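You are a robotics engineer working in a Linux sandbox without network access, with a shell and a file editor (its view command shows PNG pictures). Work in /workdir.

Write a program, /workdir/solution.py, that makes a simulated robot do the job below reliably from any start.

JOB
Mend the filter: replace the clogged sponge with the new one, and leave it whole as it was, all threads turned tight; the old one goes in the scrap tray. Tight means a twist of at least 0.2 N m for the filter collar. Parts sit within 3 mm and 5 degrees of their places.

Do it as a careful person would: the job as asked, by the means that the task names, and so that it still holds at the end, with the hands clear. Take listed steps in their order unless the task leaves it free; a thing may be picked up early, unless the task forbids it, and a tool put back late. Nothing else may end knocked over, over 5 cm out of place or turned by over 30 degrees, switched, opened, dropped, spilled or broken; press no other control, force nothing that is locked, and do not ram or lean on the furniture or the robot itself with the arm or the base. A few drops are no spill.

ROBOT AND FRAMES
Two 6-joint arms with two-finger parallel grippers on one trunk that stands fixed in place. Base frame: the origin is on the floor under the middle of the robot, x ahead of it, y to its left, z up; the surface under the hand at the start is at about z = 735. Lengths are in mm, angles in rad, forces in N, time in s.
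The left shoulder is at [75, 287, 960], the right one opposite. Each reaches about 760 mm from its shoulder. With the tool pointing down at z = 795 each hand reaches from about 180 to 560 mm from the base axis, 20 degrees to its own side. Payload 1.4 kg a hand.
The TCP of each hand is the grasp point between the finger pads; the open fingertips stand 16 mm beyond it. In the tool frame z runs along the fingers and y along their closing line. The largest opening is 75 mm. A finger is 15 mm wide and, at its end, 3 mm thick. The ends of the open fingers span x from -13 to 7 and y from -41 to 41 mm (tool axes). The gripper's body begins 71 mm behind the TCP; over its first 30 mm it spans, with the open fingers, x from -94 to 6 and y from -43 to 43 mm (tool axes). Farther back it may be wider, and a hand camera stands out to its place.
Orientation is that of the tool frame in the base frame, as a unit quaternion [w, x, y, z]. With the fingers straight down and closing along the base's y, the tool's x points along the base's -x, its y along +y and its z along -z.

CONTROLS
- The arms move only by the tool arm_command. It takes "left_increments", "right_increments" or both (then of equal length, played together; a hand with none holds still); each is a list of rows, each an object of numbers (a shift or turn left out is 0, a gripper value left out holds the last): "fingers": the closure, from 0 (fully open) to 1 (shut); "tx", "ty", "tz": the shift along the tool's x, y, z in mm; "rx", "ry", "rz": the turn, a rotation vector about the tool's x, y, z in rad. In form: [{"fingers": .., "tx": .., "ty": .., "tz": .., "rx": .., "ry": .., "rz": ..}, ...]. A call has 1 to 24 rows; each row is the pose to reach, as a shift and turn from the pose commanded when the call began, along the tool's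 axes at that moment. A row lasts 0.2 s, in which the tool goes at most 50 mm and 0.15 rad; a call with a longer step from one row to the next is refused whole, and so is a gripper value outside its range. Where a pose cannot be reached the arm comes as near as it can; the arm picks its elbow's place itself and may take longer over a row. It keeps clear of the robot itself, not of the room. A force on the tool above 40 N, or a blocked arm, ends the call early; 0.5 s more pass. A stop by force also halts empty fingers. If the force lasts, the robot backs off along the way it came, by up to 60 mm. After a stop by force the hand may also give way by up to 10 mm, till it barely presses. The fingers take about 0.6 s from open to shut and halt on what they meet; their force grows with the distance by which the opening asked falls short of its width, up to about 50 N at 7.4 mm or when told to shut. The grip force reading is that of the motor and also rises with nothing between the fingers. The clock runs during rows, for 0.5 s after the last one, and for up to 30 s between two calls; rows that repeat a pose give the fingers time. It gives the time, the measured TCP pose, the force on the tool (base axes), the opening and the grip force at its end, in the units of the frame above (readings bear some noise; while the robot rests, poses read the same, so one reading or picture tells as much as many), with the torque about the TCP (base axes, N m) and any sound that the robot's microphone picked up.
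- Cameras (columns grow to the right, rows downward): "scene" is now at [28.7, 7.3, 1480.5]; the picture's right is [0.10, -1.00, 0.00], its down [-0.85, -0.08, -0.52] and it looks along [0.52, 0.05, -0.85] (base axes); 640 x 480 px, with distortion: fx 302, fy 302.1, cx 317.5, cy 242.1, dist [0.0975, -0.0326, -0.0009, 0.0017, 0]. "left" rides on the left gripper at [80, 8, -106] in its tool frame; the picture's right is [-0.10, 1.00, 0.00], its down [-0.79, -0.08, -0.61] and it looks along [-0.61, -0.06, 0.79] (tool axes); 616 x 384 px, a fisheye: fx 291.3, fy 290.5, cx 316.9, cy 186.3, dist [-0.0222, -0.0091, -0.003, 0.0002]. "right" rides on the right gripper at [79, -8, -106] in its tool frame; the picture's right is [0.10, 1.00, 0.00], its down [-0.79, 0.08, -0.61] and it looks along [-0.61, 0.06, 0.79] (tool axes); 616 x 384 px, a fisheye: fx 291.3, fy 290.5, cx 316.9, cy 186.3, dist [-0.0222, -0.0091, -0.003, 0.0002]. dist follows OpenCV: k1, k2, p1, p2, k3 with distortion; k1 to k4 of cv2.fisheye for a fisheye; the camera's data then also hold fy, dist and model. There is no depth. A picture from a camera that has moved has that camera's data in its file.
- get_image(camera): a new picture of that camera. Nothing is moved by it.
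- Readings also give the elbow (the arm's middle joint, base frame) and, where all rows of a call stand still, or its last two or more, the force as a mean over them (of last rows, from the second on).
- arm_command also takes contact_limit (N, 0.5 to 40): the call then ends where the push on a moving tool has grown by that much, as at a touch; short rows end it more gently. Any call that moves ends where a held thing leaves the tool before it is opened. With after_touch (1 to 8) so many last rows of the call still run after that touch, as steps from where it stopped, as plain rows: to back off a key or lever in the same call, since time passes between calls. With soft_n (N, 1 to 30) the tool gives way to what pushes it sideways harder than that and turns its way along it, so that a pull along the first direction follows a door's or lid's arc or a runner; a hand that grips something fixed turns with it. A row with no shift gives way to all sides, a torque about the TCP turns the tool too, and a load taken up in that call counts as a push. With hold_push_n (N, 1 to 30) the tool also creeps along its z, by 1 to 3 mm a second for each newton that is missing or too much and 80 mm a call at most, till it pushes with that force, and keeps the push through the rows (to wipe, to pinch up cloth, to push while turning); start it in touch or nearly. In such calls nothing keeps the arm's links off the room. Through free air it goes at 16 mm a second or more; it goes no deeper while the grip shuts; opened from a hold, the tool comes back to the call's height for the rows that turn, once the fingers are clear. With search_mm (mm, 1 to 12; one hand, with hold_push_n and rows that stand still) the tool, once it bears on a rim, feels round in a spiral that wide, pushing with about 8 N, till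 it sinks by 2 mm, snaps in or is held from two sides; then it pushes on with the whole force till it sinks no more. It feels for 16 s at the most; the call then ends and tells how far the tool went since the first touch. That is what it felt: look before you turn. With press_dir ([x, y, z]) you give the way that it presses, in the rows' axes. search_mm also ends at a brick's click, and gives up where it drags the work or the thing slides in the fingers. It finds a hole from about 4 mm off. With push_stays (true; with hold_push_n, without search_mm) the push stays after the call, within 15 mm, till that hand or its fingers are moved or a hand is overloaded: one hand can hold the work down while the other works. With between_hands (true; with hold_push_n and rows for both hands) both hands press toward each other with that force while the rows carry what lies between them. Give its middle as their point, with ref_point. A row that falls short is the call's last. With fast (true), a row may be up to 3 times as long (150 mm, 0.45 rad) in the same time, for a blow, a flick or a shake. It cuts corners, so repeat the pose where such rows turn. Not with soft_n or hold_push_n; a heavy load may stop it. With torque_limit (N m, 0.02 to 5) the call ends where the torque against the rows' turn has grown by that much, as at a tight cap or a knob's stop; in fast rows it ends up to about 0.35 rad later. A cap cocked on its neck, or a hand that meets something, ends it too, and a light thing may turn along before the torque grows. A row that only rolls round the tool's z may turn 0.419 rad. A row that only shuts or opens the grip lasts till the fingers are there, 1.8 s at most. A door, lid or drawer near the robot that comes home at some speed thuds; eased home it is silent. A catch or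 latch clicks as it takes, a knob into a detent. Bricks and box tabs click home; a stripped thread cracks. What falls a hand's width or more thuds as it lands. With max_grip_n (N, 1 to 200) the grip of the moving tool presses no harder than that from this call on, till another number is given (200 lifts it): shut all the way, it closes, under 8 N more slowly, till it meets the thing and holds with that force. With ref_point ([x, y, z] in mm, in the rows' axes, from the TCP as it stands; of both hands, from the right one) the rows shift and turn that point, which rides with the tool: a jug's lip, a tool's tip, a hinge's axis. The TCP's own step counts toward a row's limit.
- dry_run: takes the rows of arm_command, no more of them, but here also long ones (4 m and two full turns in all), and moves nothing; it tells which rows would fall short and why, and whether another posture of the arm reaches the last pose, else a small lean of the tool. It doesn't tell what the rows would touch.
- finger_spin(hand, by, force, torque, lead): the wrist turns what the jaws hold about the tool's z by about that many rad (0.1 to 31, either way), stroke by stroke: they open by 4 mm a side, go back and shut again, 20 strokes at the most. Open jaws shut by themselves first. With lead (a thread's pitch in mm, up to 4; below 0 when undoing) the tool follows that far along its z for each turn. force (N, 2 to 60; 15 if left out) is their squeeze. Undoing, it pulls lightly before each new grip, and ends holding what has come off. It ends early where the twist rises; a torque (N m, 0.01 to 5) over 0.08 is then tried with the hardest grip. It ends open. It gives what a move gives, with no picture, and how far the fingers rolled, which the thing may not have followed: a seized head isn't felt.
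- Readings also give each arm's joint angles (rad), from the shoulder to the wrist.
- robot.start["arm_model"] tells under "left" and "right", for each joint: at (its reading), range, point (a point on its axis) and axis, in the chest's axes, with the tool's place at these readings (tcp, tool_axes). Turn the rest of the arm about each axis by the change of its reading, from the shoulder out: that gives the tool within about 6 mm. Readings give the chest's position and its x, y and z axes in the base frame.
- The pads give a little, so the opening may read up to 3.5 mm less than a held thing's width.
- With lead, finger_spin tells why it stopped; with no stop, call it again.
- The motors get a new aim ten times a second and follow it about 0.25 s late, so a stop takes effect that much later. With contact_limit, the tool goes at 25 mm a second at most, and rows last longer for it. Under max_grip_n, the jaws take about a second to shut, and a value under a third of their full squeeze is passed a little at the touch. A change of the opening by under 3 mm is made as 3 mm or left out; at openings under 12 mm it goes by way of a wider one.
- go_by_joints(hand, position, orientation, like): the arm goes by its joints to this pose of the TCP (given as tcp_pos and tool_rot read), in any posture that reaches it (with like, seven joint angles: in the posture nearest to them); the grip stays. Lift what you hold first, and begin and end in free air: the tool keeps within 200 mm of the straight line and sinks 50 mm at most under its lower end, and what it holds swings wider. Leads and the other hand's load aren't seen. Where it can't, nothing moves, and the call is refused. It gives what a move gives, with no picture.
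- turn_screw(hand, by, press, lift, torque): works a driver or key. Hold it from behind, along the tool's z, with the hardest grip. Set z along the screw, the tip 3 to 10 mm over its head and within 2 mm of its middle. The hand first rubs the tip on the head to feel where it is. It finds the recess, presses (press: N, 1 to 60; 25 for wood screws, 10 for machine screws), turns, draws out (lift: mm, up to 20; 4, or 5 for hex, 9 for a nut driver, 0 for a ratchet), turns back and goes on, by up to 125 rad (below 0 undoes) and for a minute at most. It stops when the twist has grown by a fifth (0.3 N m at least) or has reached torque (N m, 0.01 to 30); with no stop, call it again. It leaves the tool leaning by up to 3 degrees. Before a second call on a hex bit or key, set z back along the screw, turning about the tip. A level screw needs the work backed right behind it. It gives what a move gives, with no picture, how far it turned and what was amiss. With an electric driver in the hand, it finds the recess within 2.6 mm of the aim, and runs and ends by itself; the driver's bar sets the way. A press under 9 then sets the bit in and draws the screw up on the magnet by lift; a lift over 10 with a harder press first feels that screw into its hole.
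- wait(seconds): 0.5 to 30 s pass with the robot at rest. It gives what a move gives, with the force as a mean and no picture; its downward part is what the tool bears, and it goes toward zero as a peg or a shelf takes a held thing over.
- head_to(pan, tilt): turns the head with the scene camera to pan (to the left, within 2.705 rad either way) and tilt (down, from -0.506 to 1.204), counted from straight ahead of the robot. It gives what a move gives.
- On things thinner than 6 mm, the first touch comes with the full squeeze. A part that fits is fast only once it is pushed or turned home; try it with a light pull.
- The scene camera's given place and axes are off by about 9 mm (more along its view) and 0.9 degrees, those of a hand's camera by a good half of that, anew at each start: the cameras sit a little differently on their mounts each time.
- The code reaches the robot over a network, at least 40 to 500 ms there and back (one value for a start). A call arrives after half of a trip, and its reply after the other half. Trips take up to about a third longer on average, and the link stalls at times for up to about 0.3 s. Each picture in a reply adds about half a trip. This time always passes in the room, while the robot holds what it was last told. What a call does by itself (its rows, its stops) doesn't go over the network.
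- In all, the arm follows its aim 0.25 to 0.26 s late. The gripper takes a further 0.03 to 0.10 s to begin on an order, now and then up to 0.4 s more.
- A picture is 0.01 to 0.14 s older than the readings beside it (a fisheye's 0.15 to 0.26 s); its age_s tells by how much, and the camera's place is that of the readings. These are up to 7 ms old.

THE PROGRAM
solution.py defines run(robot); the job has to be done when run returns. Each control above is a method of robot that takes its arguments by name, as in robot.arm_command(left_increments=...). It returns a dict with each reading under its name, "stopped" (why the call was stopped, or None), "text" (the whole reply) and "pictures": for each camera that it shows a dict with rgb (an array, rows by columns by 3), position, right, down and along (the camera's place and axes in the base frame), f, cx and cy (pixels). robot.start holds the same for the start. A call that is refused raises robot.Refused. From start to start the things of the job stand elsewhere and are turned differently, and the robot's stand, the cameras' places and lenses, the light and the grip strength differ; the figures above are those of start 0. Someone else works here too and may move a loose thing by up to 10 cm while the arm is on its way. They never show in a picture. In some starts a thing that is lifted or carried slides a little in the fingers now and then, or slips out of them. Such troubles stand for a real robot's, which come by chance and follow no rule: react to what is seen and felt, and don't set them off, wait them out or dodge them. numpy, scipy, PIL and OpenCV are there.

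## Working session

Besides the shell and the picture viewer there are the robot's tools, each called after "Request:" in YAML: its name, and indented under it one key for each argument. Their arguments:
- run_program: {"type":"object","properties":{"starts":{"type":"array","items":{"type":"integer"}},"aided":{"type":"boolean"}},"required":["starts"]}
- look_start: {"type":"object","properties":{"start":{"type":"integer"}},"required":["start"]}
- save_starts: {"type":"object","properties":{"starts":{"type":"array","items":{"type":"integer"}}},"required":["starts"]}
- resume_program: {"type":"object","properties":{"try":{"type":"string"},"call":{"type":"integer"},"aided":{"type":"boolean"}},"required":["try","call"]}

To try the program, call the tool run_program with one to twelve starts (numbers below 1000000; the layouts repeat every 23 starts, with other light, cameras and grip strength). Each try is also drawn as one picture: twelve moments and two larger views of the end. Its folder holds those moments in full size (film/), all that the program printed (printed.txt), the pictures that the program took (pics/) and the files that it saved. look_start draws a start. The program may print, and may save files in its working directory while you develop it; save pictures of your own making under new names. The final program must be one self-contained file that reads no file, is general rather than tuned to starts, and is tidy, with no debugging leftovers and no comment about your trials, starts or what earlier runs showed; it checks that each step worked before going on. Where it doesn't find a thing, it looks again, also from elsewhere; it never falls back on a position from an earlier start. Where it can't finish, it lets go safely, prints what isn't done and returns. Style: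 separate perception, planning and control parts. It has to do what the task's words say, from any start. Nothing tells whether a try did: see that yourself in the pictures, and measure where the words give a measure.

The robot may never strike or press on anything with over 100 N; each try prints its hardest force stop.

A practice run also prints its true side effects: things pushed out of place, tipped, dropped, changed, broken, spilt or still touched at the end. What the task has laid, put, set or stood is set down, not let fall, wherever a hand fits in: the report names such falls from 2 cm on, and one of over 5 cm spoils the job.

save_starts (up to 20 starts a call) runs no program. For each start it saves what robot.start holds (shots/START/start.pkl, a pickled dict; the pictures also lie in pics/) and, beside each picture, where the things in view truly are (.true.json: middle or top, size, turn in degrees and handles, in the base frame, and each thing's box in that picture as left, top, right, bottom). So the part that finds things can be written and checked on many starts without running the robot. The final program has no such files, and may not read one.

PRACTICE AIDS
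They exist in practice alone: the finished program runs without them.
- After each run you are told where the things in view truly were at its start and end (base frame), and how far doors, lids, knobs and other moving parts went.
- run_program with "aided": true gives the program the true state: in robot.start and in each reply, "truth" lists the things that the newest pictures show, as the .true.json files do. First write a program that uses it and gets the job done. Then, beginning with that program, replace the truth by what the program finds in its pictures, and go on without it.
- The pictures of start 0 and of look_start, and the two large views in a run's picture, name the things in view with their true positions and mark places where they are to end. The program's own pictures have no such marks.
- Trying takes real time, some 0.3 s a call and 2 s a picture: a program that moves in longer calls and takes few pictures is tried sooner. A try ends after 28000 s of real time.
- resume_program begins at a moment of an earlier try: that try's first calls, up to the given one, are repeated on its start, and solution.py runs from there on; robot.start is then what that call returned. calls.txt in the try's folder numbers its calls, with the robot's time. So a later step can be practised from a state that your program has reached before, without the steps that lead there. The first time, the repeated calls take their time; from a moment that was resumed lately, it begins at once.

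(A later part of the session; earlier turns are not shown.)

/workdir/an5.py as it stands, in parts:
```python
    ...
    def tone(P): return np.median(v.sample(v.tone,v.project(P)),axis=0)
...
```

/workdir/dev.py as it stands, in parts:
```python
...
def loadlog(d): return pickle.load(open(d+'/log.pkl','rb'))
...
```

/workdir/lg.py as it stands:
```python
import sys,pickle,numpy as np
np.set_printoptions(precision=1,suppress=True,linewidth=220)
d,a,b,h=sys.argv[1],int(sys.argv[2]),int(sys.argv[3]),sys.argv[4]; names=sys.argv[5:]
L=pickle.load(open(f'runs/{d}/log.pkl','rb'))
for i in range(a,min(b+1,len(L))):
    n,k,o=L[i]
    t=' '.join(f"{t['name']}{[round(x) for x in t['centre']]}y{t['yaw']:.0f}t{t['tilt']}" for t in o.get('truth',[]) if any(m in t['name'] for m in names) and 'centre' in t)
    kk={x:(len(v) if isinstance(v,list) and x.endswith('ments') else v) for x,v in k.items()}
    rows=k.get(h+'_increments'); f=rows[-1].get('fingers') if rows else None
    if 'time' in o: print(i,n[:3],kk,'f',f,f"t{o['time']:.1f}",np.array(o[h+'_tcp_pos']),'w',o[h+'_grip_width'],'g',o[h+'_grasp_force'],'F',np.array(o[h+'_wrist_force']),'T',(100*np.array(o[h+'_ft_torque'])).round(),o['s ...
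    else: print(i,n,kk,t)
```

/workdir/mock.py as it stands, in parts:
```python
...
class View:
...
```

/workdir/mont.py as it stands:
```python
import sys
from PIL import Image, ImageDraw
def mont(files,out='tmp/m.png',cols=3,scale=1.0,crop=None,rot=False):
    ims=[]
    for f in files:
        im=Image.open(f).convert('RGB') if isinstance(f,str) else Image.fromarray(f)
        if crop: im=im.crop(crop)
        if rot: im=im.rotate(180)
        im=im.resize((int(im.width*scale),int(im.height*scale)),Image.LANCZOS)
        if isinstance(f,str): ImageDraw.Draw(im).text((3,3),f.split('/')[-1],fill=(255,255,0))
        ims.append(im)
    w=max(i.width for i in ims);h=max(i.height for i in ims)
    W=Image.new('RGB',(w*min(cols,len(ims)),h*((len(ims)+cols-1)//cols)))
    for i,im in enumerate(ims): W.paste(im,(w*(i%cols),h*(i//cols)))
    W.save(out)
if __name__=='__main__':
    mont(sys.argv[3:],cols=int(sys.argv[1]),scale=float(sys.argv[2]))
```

View /workdir/tmp/m.png

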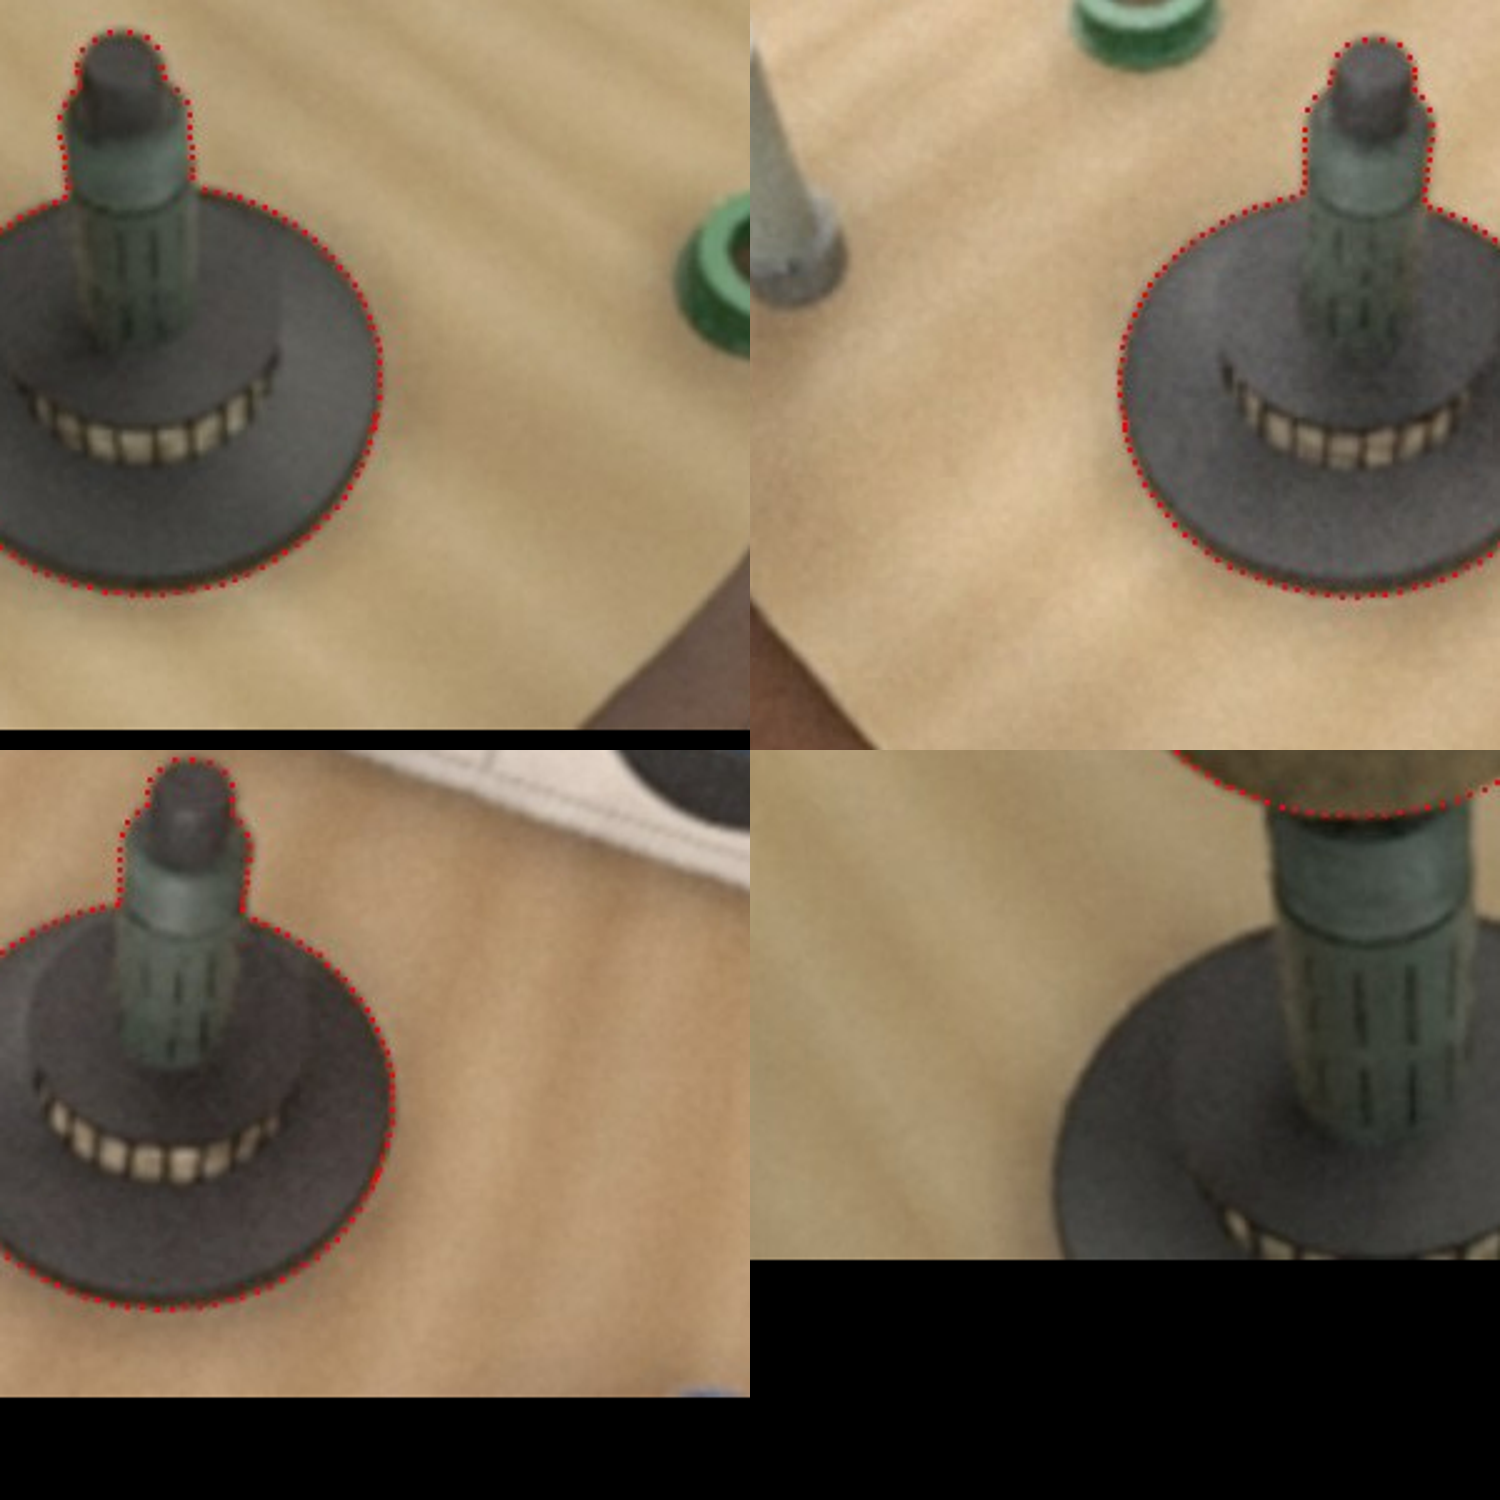

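```bash
cd /workdir && cat > sh.sh <<'E'
#!/bin/bash
# usage: sh.sh run from to [pattern]
awk -F'[][ ]' -v a=$2 -v b=$3 '($2>=a && $2<=b) || !/^\[/' runs/$1/dbg.txt | grep -E "${4:-.}" | sed -E 's/ off\[[^]]*\]//; s/ +/ /g; s/\[ /[/g; s/, False, View|, True, View//; s/ tray\[.*//' | cut -c1-${W:-210}
E
chmod +x sh.sh; ./sh.sh 018_start4 48 146 "bear|level|clasp"; ./sh.sh 018_start2 34 160 "bear|level|set_down|sight.*tube"; grep -o "tube\[[^ ]*" runs/018_start2/dbg.txt | uniq -c
```

```text
[48 116s] level collar 90.43 m0.80 q0.60 [-0.1 0.2 90.4] collar[438,-122,842]y-87t0
[50 121s] = clasp(right, collar) right [439.8 -119.3 852. ] lead[2 6 7 -7 5 4] F[-3.3 -2. 0. ] T[4 4 9] w47.9 g49.6
[52 130s] = bear(list, [-0. -0. -18.]) right [443.6 -121.7 848.8] lead[3 90 47 19 3 -55] F[-5.2 -2.7 14.7] T[22 -19 -40] w47.9 g49.4 foot[445,-129,805]y110t0 collar[445,-129,842]y110t0 tube[299,-43,786]y-65t0
[58 143s] level collar 90.66 m0.81 q0.63 [0.2 0.5 90.7] collar[445,-129,842]y111t0
[61 150s] = clasp(right, collar) right [447.2 -128.6 853.5] lead[3 6 12 -10 3 4] F[-3.8 -2. 1. ] T[2 6 2] w43.3 g49.8
[63 159s] = bear(list, [-0. -0. -18.]) right [441.8 -117.9 851.4] lead[1 92 49 8 34 -30] F[-4.2 -0.1 17.1] T[-3 16 -14] w43.3 g49.8 foot[445,-127,805]y116t0 collar[445,-127,844]y-43t0 tube[299,-43,786]y-65t0
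[69 172s] level collar 92.75 m0.81 q0.60 [-0.3 1.2 92.7] collar[445,-127,844]y-43t0
[71 177s] = clasp(right, collar) right [446.8 -124.8 855.8] lead[2 8 5 -4 4 4] F[2. -0.2 1.6] T[2 0 0] w44.5 g49.6
[73 186s] = bear(list, [-0. -0. -6.]) right [443.4 -120.9 856.2] lead[8 41 13 13 14 -28] F[-5.6 -2.1 5.2] T[-20 28 -10] w44.5 g49.5 foot[445,-127,805]y116t0 collar[445,-127,845]y157t0 tube[299,-43,786]y-65t0
[79 199s] level collar 94.23 m0.83 q0.61 [-0.6 0.8 94.2] collar[445,-127,845]y158t0
[82 206s] = clasp(right, collar) right [446.7 -124.7 856.9] lead[2 8 4 -3 4 3] F[-0.2 -1.2 1.1] T[4 11 0] w43.9 g49.8
[84 215s] = bear(list, [-0. -0. -6.]) right [442.8 -121.2 857.2] lead[7 46 4 21 14 -34] F[-4.7 -2.1 4.7] T[-14 37 -11] w43.9 g49.4 foot[444,-127,805]y116t0 collar[444,-127,847]y-4t0 tube[299,-43,786]y-65t0
[90 228s] level collar 96.21 m0.85 q0.64 [-0.5 1.2 96.2] collar[444,-127,847]y-4t0
[92 233s] = clasp(right, collar) right [446.3 -125.6 859.8] lead[2 6 7 -6 5 7] F[0.3 -0.7 1.6] T[2 8 4] w43.1 g50.2
[94 241s] = bear(list, [-0. -0. -6.]) right [442.9 -121. 860.4] lead[5 42 12 11 9 -23] F[-6. -3.2 4.2] T[14 -2 -9] w43.1 g49.9 foot[444,-127,805]y117t0 collar[444,-127,849]y-163t0 tube[299,-43,786]y-65t0
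[100 254s] level collar 98.30 m0.92 q0.66 [-0.5 1.6 98.3] collar[444,-127,849]y-163t0
[102 259s] = clasp(right, collar) right [446.5 -126.6 860.4] lead[2 6 7 -7 5 4] F[-0.5 -0.9 0.6] T[4 1 4] w44.1 g50.1
[104 268s] = bear(list, [-0. -0. -6.]) right [442.2 -119.9 860.7] lead[3 42 11 11 16 -27] F[-5.5 -3.1 4.7] T[7 0 -7] w43.9 g49.1 foot[444,-127,805]y117t0 collar[444,-127,850]y36t0 tube[299,-43,786]y-65t0
[110 281s] level collar 99.01 m0.93 q0.67 [-1.1 0.2 99. ] collar[444,-127,850]y37t0
[113 288s] = clasp(right, collar) right [445.8 -125.5 862.4] lead[3 7 7 -4 7 4] F[-5. -2.8 -0.1] T[10 -15 6] w43.5 g49.3
[115 297s] = bear(list, [-0. -0. -6.]) right [441.9 -120.6 861.7] lead[4 45 1 22 11 -31] F[-5.6 -1.8 4.8] T[4 3 -7] w43.5 g50.5 foot[444,-127,805]y117t0 collar[443,-127,851]y-125t0 tube[299,-43,786]y-65t0
[121 310s] level collar 99.60 m0.93 q0.68 [-1. 0.3 99.6] collar[444,-127,851]y-124t0
[123 315s] = clasp(right, collar) right [446. -125. 862.4] lead[1 4 9 -13 2 2] F[-4. -1.8 -0.4] T[0 1 9] w43.5 g49.8
[125 324s] = bear(list, [-0. -0. -6.]) right [443.3 -120.5 861.5] lead[3 36 16 12 5 -22] F[-5.8 -3.5 4.2] T[13 -6 -5] w43.5 g50.4 foot[444,-127,805]y117t0 collar[445,-127,851]y75t0 tube[299,-43,786]y-65t0
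[131 338s] level collar 100.29 m0.93 q0.65 [-0.2 0.8 100.3] collar[445,-127,851]y76t0
[134 345s] = clasp(right, collar) right [448.2 -123.1 866.9] lead[1 9 13 -9 7 1] F[-0.2 0.1 1.6] T[2 6 4] w38.2 g49.7
[136 354s] = bear(list, [-0. -0. -6.]) right [445.4 -122.3 864.9] lead[7 39 6 26 2 -20] F[-6.5 -3.7 2.8] T[3 -8 -5] w38.2 g50.0 foot[447,-127,805]y118t0 collar[447,-127,851]y-68t2 tube[299,-43,786]y-65t0
[142 367s] level collar 100.35 m0.93 q0.64 [-0.4 0.4 100.4] collar[447,-127,851]y-67t0
[144 372s] = clasp(right, collar) right [448.6 -124.6 863.6] lead[2 6 7 -8 4 4] F[-2.4 -2.1 0. ] T[-2 4 7] w43.1 g50.1
[36 79s] set_down(right, [259.5 82.4 744. ]/[0. 0.])
[43 92s] = set_down right [260.3 83.1 864.5] lead[1 -19 7 -3 0 2] F[1.6 1.3 -0.8] T[-1 -2 2] w49.5 g0.1 foot[336,-82,805]y-124t0 new[443,-258,769]y96t0 collar[336,-82,842]y-124t0 tube[263,64,786]y-129t0 clogged
[44 92s] = sight(right, lift tube, 24.00) MISSED None -> [260.7 84.7 744. ] shift[-6. 15.1] tube[263,64,786]y-129t0
[44 92s] = sight(right, lift tube, 135.00) ok Body([150.3 33.3 764.4]/[2. 57.2] m0.54 q0.52) -> [150.3 33.3 764.4] shift[-6. 15.1] tube[263,64,786]y-129t0
[50 105s] level collar 89.96 m0.80 q0.58 [0.3 0.2 90. ] collar[336,-82,842]y-124t0
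[54 117s] = bear(list, [-0. -0. -18.]) right [323.6 -60.3 853.4] lead[-8 77 53 -19 50 -30] F[-1.9 0.7 17.7] T[-25 23 -9] w43.2 g54.4 foot[334,-80,805]y-133t0 collar[334,-80,844]y67t0 tube[263,64,786]y-129t0
[60 129s] level collar 92.36 m0.80 q0.58 [-0.9 1.4 92.4] collar[334,-80,844]y67t0
[64 141s] = bear(list, [-0. -0. -6.]) right [328.6 -68.9 856.9] lead[-5 39 10 -13 1 -25] F[-5.4 -4.5 5.2] T[37 -27 -11] w43.8 g53.0 foot[337,-88,806]y-122t1 collar[338,-88,846]y-92t1 tube[263,64,786]y-129t0
[70 153s] level collar 94.59 m0.82 q0.60 [-1.1 1.7 94.6] collar[337,-88,845]y-92t0
[74 165s] = bear(list, [-0. -0. -6.]) right [328.9 -70.8 858.2] lead[2 42 7 -14 3 -22] F[-5.8 -4.1 5.1] T[32 -31 -9] w44.0 g53.9 foot[339,-91,806]y-117t1 collar[339,-90,848]y107t1 tube[263,64,786]y-129t0
[80 177s] level collar 96.86 m0.83 q0.60 [-1.7 1.7 96.9] collar[339,-91,847]y108t0
[84 189s] = bear(list, [-0. -0. -6.]) right [332. -72.9 863. ] lead[10 44 2 0 5 -22] F[-4.8 -5.6 3.4] T[35 -25 -13] w37.5 g53.9 foot[342,-92,805]y-114t0 collar[342,-91,849]y-54t0 tube[263,64,786]y-129t0
[90 201s] level collar 98.57 m0.92 q0.63 [-1.8 1.4 98.6] collar[342,-92,848]y-53t0
[94 213s] = bear(list, [-0. -0. -6.]) right [331.5 -73. 861.9] lead[1 39 8 -8 12 -27] F[-5. -3.5 4.9] T[2 0 -7] w43.0 g51.8 foot[344,-93,805]y-112t0 collar[344,-93,850]y144t0 tube[263,64,786]y-129t0
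[100 226s] level collar 99.96 m0.91 q0.62 [-1.5 1.3 100. ] collar[344,-93,850]y144t0
[104 238s] = bear(list, [-0. -0. -6.]) right [332.6 -71.4 865.6] lead[-1 41 4 -2 20 -19] F[-4.6 -4.3 2.8] T[16 -7 -9] w37.5 g54.4 foot[345,-91,805]y-113t0 collar[345,-91,851]y-23t0 tube[263,64,786]y-129t0
[110 250s] level collar 100.93 m0.93 q0.64 [-1.2 0.9 100.9] collar[345,-91,851]y-23t0
[114 262s] = bear(list, [-0. -0. -6.]) right [334.2 -72.4 863.2] lead[5 34 10 -3 1 -18] F[-4.1 -4.1 4.5] T[10 -5 -5] w44.2 g53.4 foot[344,-91,805]y-113t0 collar[345,-91,851]y177t1 tube[263,64,786]y-129t0
[120 274s] level collar 101.15 m0.93 q0.62 [-1.6 0.3 101.1] collar[344,-91,851]y177t0
[125 288s] = bear(list, [-0. -0. -6.]) right [332.8 -72.4 861.6] lead[3 40 1 3 8 -26] F[-5.2 -4.1 2.9] T[13 -8 -14] w44.0 g54.0 foot[344,-91,805]y-113t0 collar[345,-91,851]y17t1 tube[263,64,786]y-129t0
[131 300s] level collar 101.83 m0.93 q0.63 [-1.6 0.9 101.8] collar[345,-91,851]y17t0
[135 313s] = bear(list, [-0. -0. -6.]) right [334.7 -70.6 866. ] lead[4 36 4 9 6 -27] F[-3.4 -2. 3.9] T[16 0 -7] w37.8 g53.8 foot[346,-89,805]y-113t0 collar[346,-89,851]y-143t1 tube[263,64,786]y-129t0
[141 325s] level collar 102.08 m0.94 q0.62 [-0.7 1.3 102.1] collar[346,-89,851]y-143t0
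[145 337s] = bear(list, [-0. -0. -6.]) right [334.5 -71. 864.2] lead[8 37 5 7 8 -24] F[-4.3 -4.5 4.2] T[14 -6 -8] w43.0 g54.0 foot[346,-90,805]y-113t0 collar[346,-90,851]y67t0 tube[263,64,786]y-129t0
[151 349s] level collar 102.26 m0.94 q0.64 [-0.7 1.1 102.3] collar[346,-90,851]y67t0
[155 355s] set_down(right, [258.3 62.4 744. ]/[0. 0.])
      1 tube[335,-81,895]y-124t0
      1 tube[335,-82,895]y-124t0
      1 tube[334,-82,895]y-124t1
      1 tube[349,-73,935]y-128t5
      1 tube[350,-73,935]y-128t5
      1 tube[261,66,818]y-129t3
     13 tube[263,64,786]y-129t0
      1 tube[248,93,786]y-97t42
      1 tube[228,114,757]y-138t94
```

```bash
cd /workdir && ./py mont.py 2 0.75 runs/018_start2/ov_044x.jpg runs/018_start2/ov_044.jpg runs/018_start4/ov_048l.jpg runs/018_start0/ov_042.jpg
```

```text
(no output)
```

View /workdir/tmp/m.png

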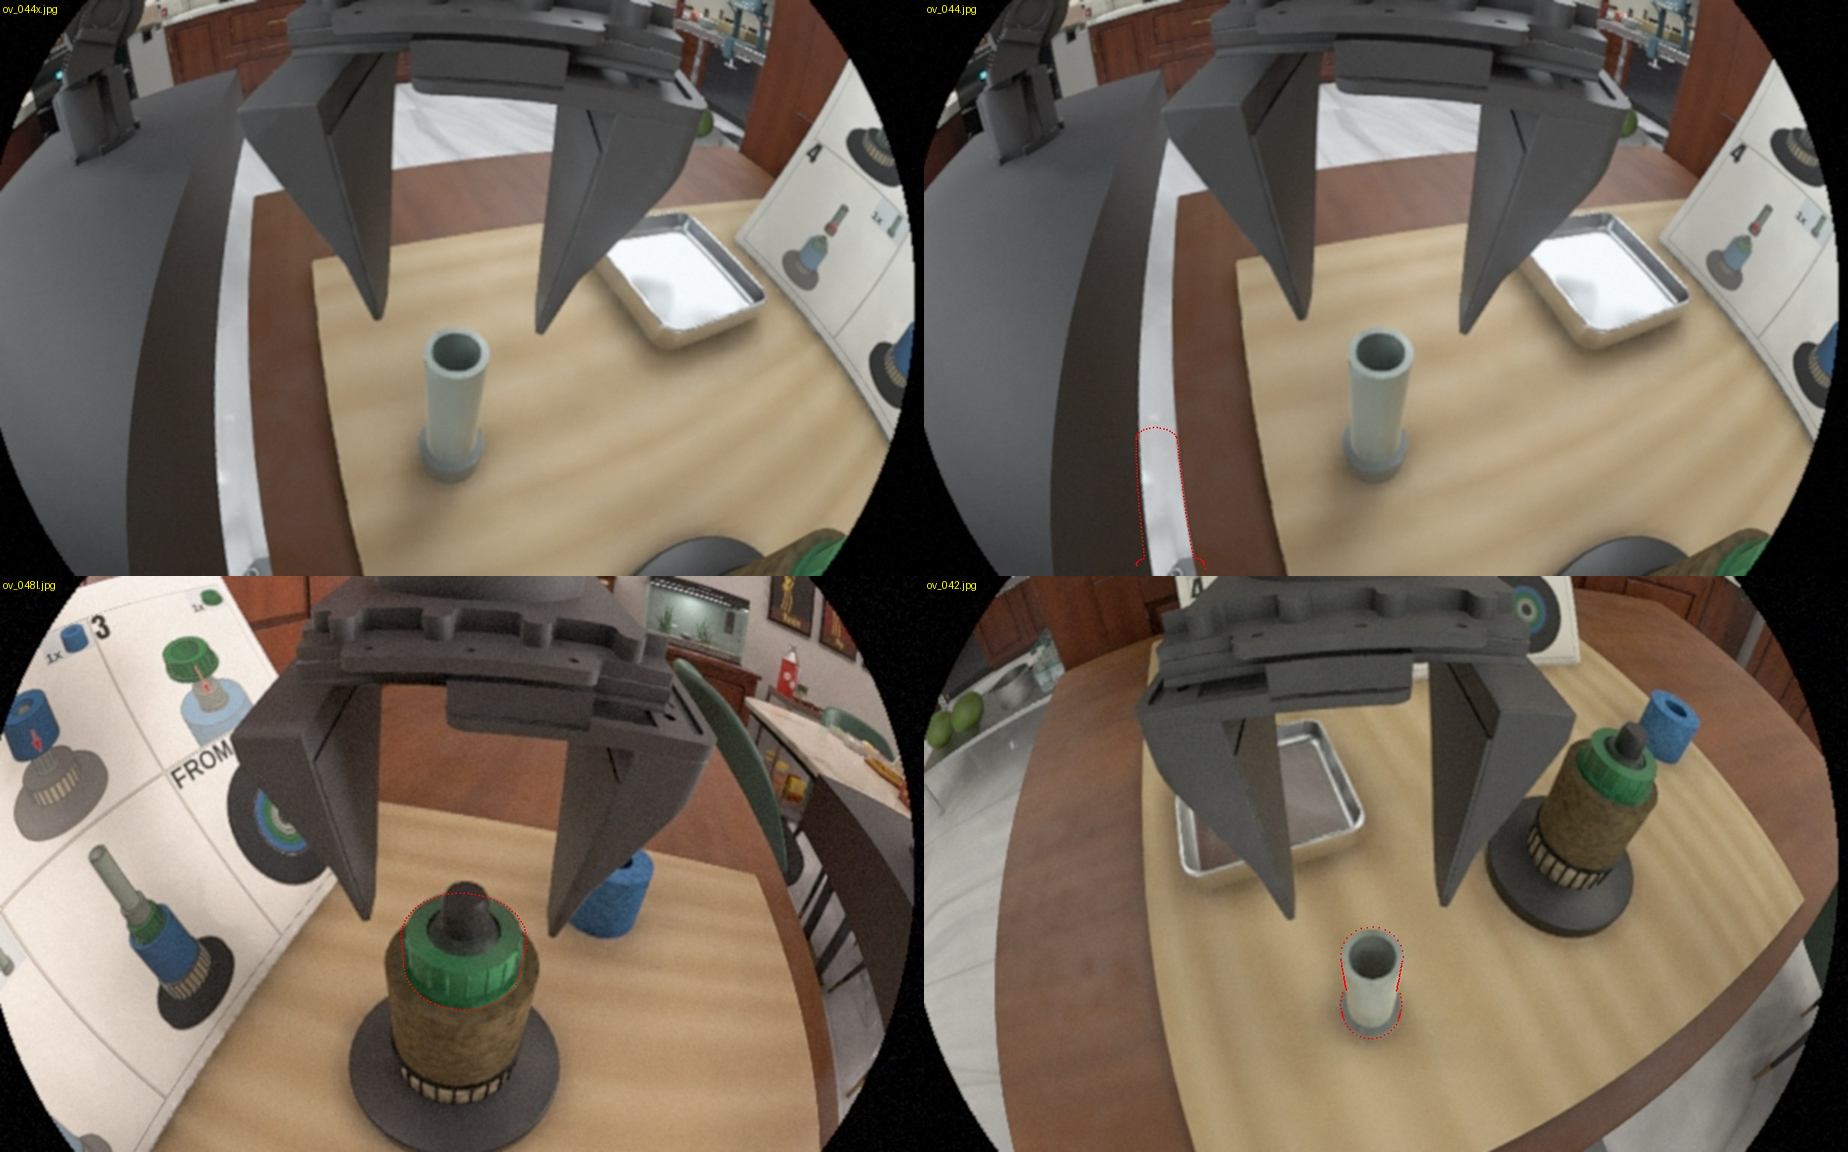

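```bash
cd /workdir && cat > an8.py <<'E'
from dev import *
def V(run,i):
    L=loadlog('runs/'+run); c,p=next(iter(L[i][2]['pictures'].items()))
    return View({**p,'rgb':np.array(Image.open(f'runs/{run}/pics/{i+1:03d}_{c}.png').convert('RGB'))}) if os.path.exists(f'runs/{run}/pics/{i+1:03d}_{c}.png') else View({**p,'rgb':np.array(Image.open(f'runs/{run}/pics/{i:03d}_{c}.png').convert('RGB'))})
import os
if __name__=='__main__':
  ims=[]
  for run,i in [('018_start2',44),('018_start2',38),('018_start2',34),('018_start0',42),('018_start0',36),('018_start3',37),('018_start3',43),('018_start4',36),('018_start4',42),('018_start4',21),('018_start3',21),('018_start2',7)]:
    try: v=V(run,i)
    except Exception as e: print(run,i,e); continue
    t=v.tone[60:260,210:410][::-1,::-1]
    row=np.hstack([v.rgb[60:260,210:410][::-1,::-1].astype('uint8')]+[cv2.applyColorMap(np.clip((t[...,k]-m)/s*128+128,0,255).astype('uint8'),cv2.COLORMAP_TURBO)[...,::-1] for k,m,s in ((0,0.05,0.2),(1,-0.15,0.3))])
    ims.append(row)
  mont(ims,cols=3)
E
./py an8.py; ls runs/018_start2/pics | head -24 | tr '\n' ' '
```

```text
018_start2 38 [Errno 2] No such file or directory: 'runs/018_start2/pics/038_right.png'
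018_start0 36 [Errno 2] No such file or directory: 'runs/018_start0/pics/036_left.png'
018_start3 37 [Errno 2] No such file or directory: 'runs/018_start3/pics/037_right.png'
018_start4 36 [Errno 2] No such file or directory: 'runs/018_start4/pics/036_right.png'
018_start4 21 [Errno 2] No such file or directory: 'runs/018_start4/pics/021_right.png'
018_start3 21 
018_start2 7 [Errno 2] No such file or directory: 'runs/018_start2/pics/007_right.png'
000_left.json 000_left.png 000_right.json 000_right.png 000_scene.json 000_scene.png 006_scene.json 006_scene.png 009_right.json 009_right.png 013_left.json 013_left.png 016_left.json 016_left.png 018_left.json 018_left.png 023_left.json 023_left.png 029_right.json 029_right.png 034_right.json 034_right.png 044_right.json 044_right.png 
```

View /workdir/tmp/m.png

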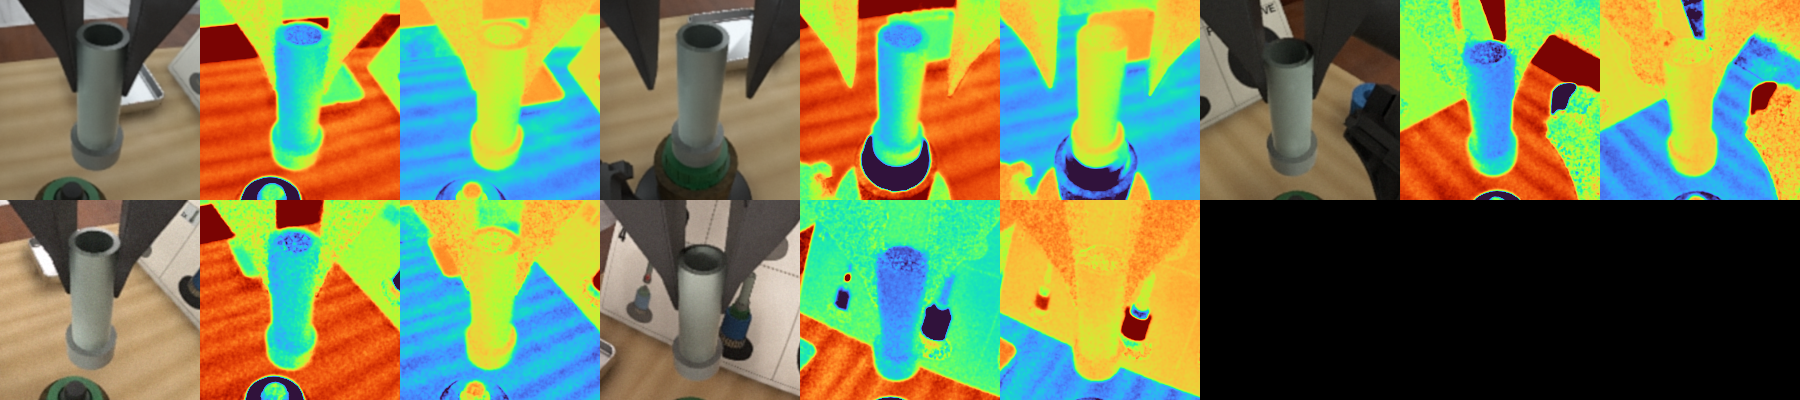

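```bash
cd /workdir && head -14 runs/018_start2/calls.txt; wc -l runs/018_start2/calls.txt; ./py lg.py 018_start2 0 10 right | cut -c1-100; du -sh runs/018_start2 runs/018_start2/log.pkl; df -h /workdir | tail -1; cat runs/018_start2/printed.txt
```

```text
1 1.8 s arm_command
2 4.2 s arm_command
3 6.3 s arm_command
4 9.5 s arm_command
5 9.6 s get_image
6 18.9 s arm_command
7 19.0 s get_image
8 23.3 s arm_command
9 28.3 s arm_command
10 28.4 s get_image
11 33.9 s arm_command
12 34.0 s get_image
13 35.9 s arm_command
14 35.9 s get_image
275 runs/018_start2/calls.txt
0 sta {} f None t0.0 [ 296.2 -165.  1024.3] w 75.0 g 0.1 F [-0.3  0.1 -0.6] T [1. 3. 2.]  
1 arm {'left_increments': 6} f None t1.8 [ 296.2 -165.2 1024.3] w 75.0 g 0.1 F [0.1 0.1 0.2] T [2. 0
2 arm {'left_increments': 9} f None t4.2 [ 296.2 -165.2 1024.3] w 75.0 g 0.1 F [0.7 0.4 0.4] T [3. 0
3 arm {'right_increments': 8} f 0.0 t6.3 [ 248.  -209.6 1049.6] w 75.0 g 0.1 F [ 0.1 -0.3  0.7] T [ 
4 arm {'right_increments': 13} f 0.0 t9.5 [ 238.8 -410.9 1049.7] w 75.0 g 0.1 F [0.6 2.6 0.6] T [ -6
5 get_image {'camera': 'scene'} 
6 arm {'right_increments': 15} f 0.0 t18.9 [ 270.6 -106.9 1009.6] w 75.0 g 0.1 F [-0.1 -1.1 -0.4] T 
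7 get_image {'camera': 'right'} 
8 arm {'right_increments': 15} f 0.0 t23.3 [ 234.1 -411.4 1049.8] w 75.0 g 0.1 F [-1.4  0.2 -2. ] T 
9 arm {'left_increments': 20} f None t28.3 [ 234.2 -411.4 1049.9] w 75.0 g 0.0 F [-0.6 -0.3 -1.2] T 
10 get_image {'camera': 'left'} 
38M	runs/018_start2
/dev/vda        252G  2.3G   79G   3% /
Gave up because the clogged sponge slipped out of the fingers. Not done: put the clogged sponge in the scrap tray; put the new sponge on; screw the collar on tight; push the lift tube home.
```

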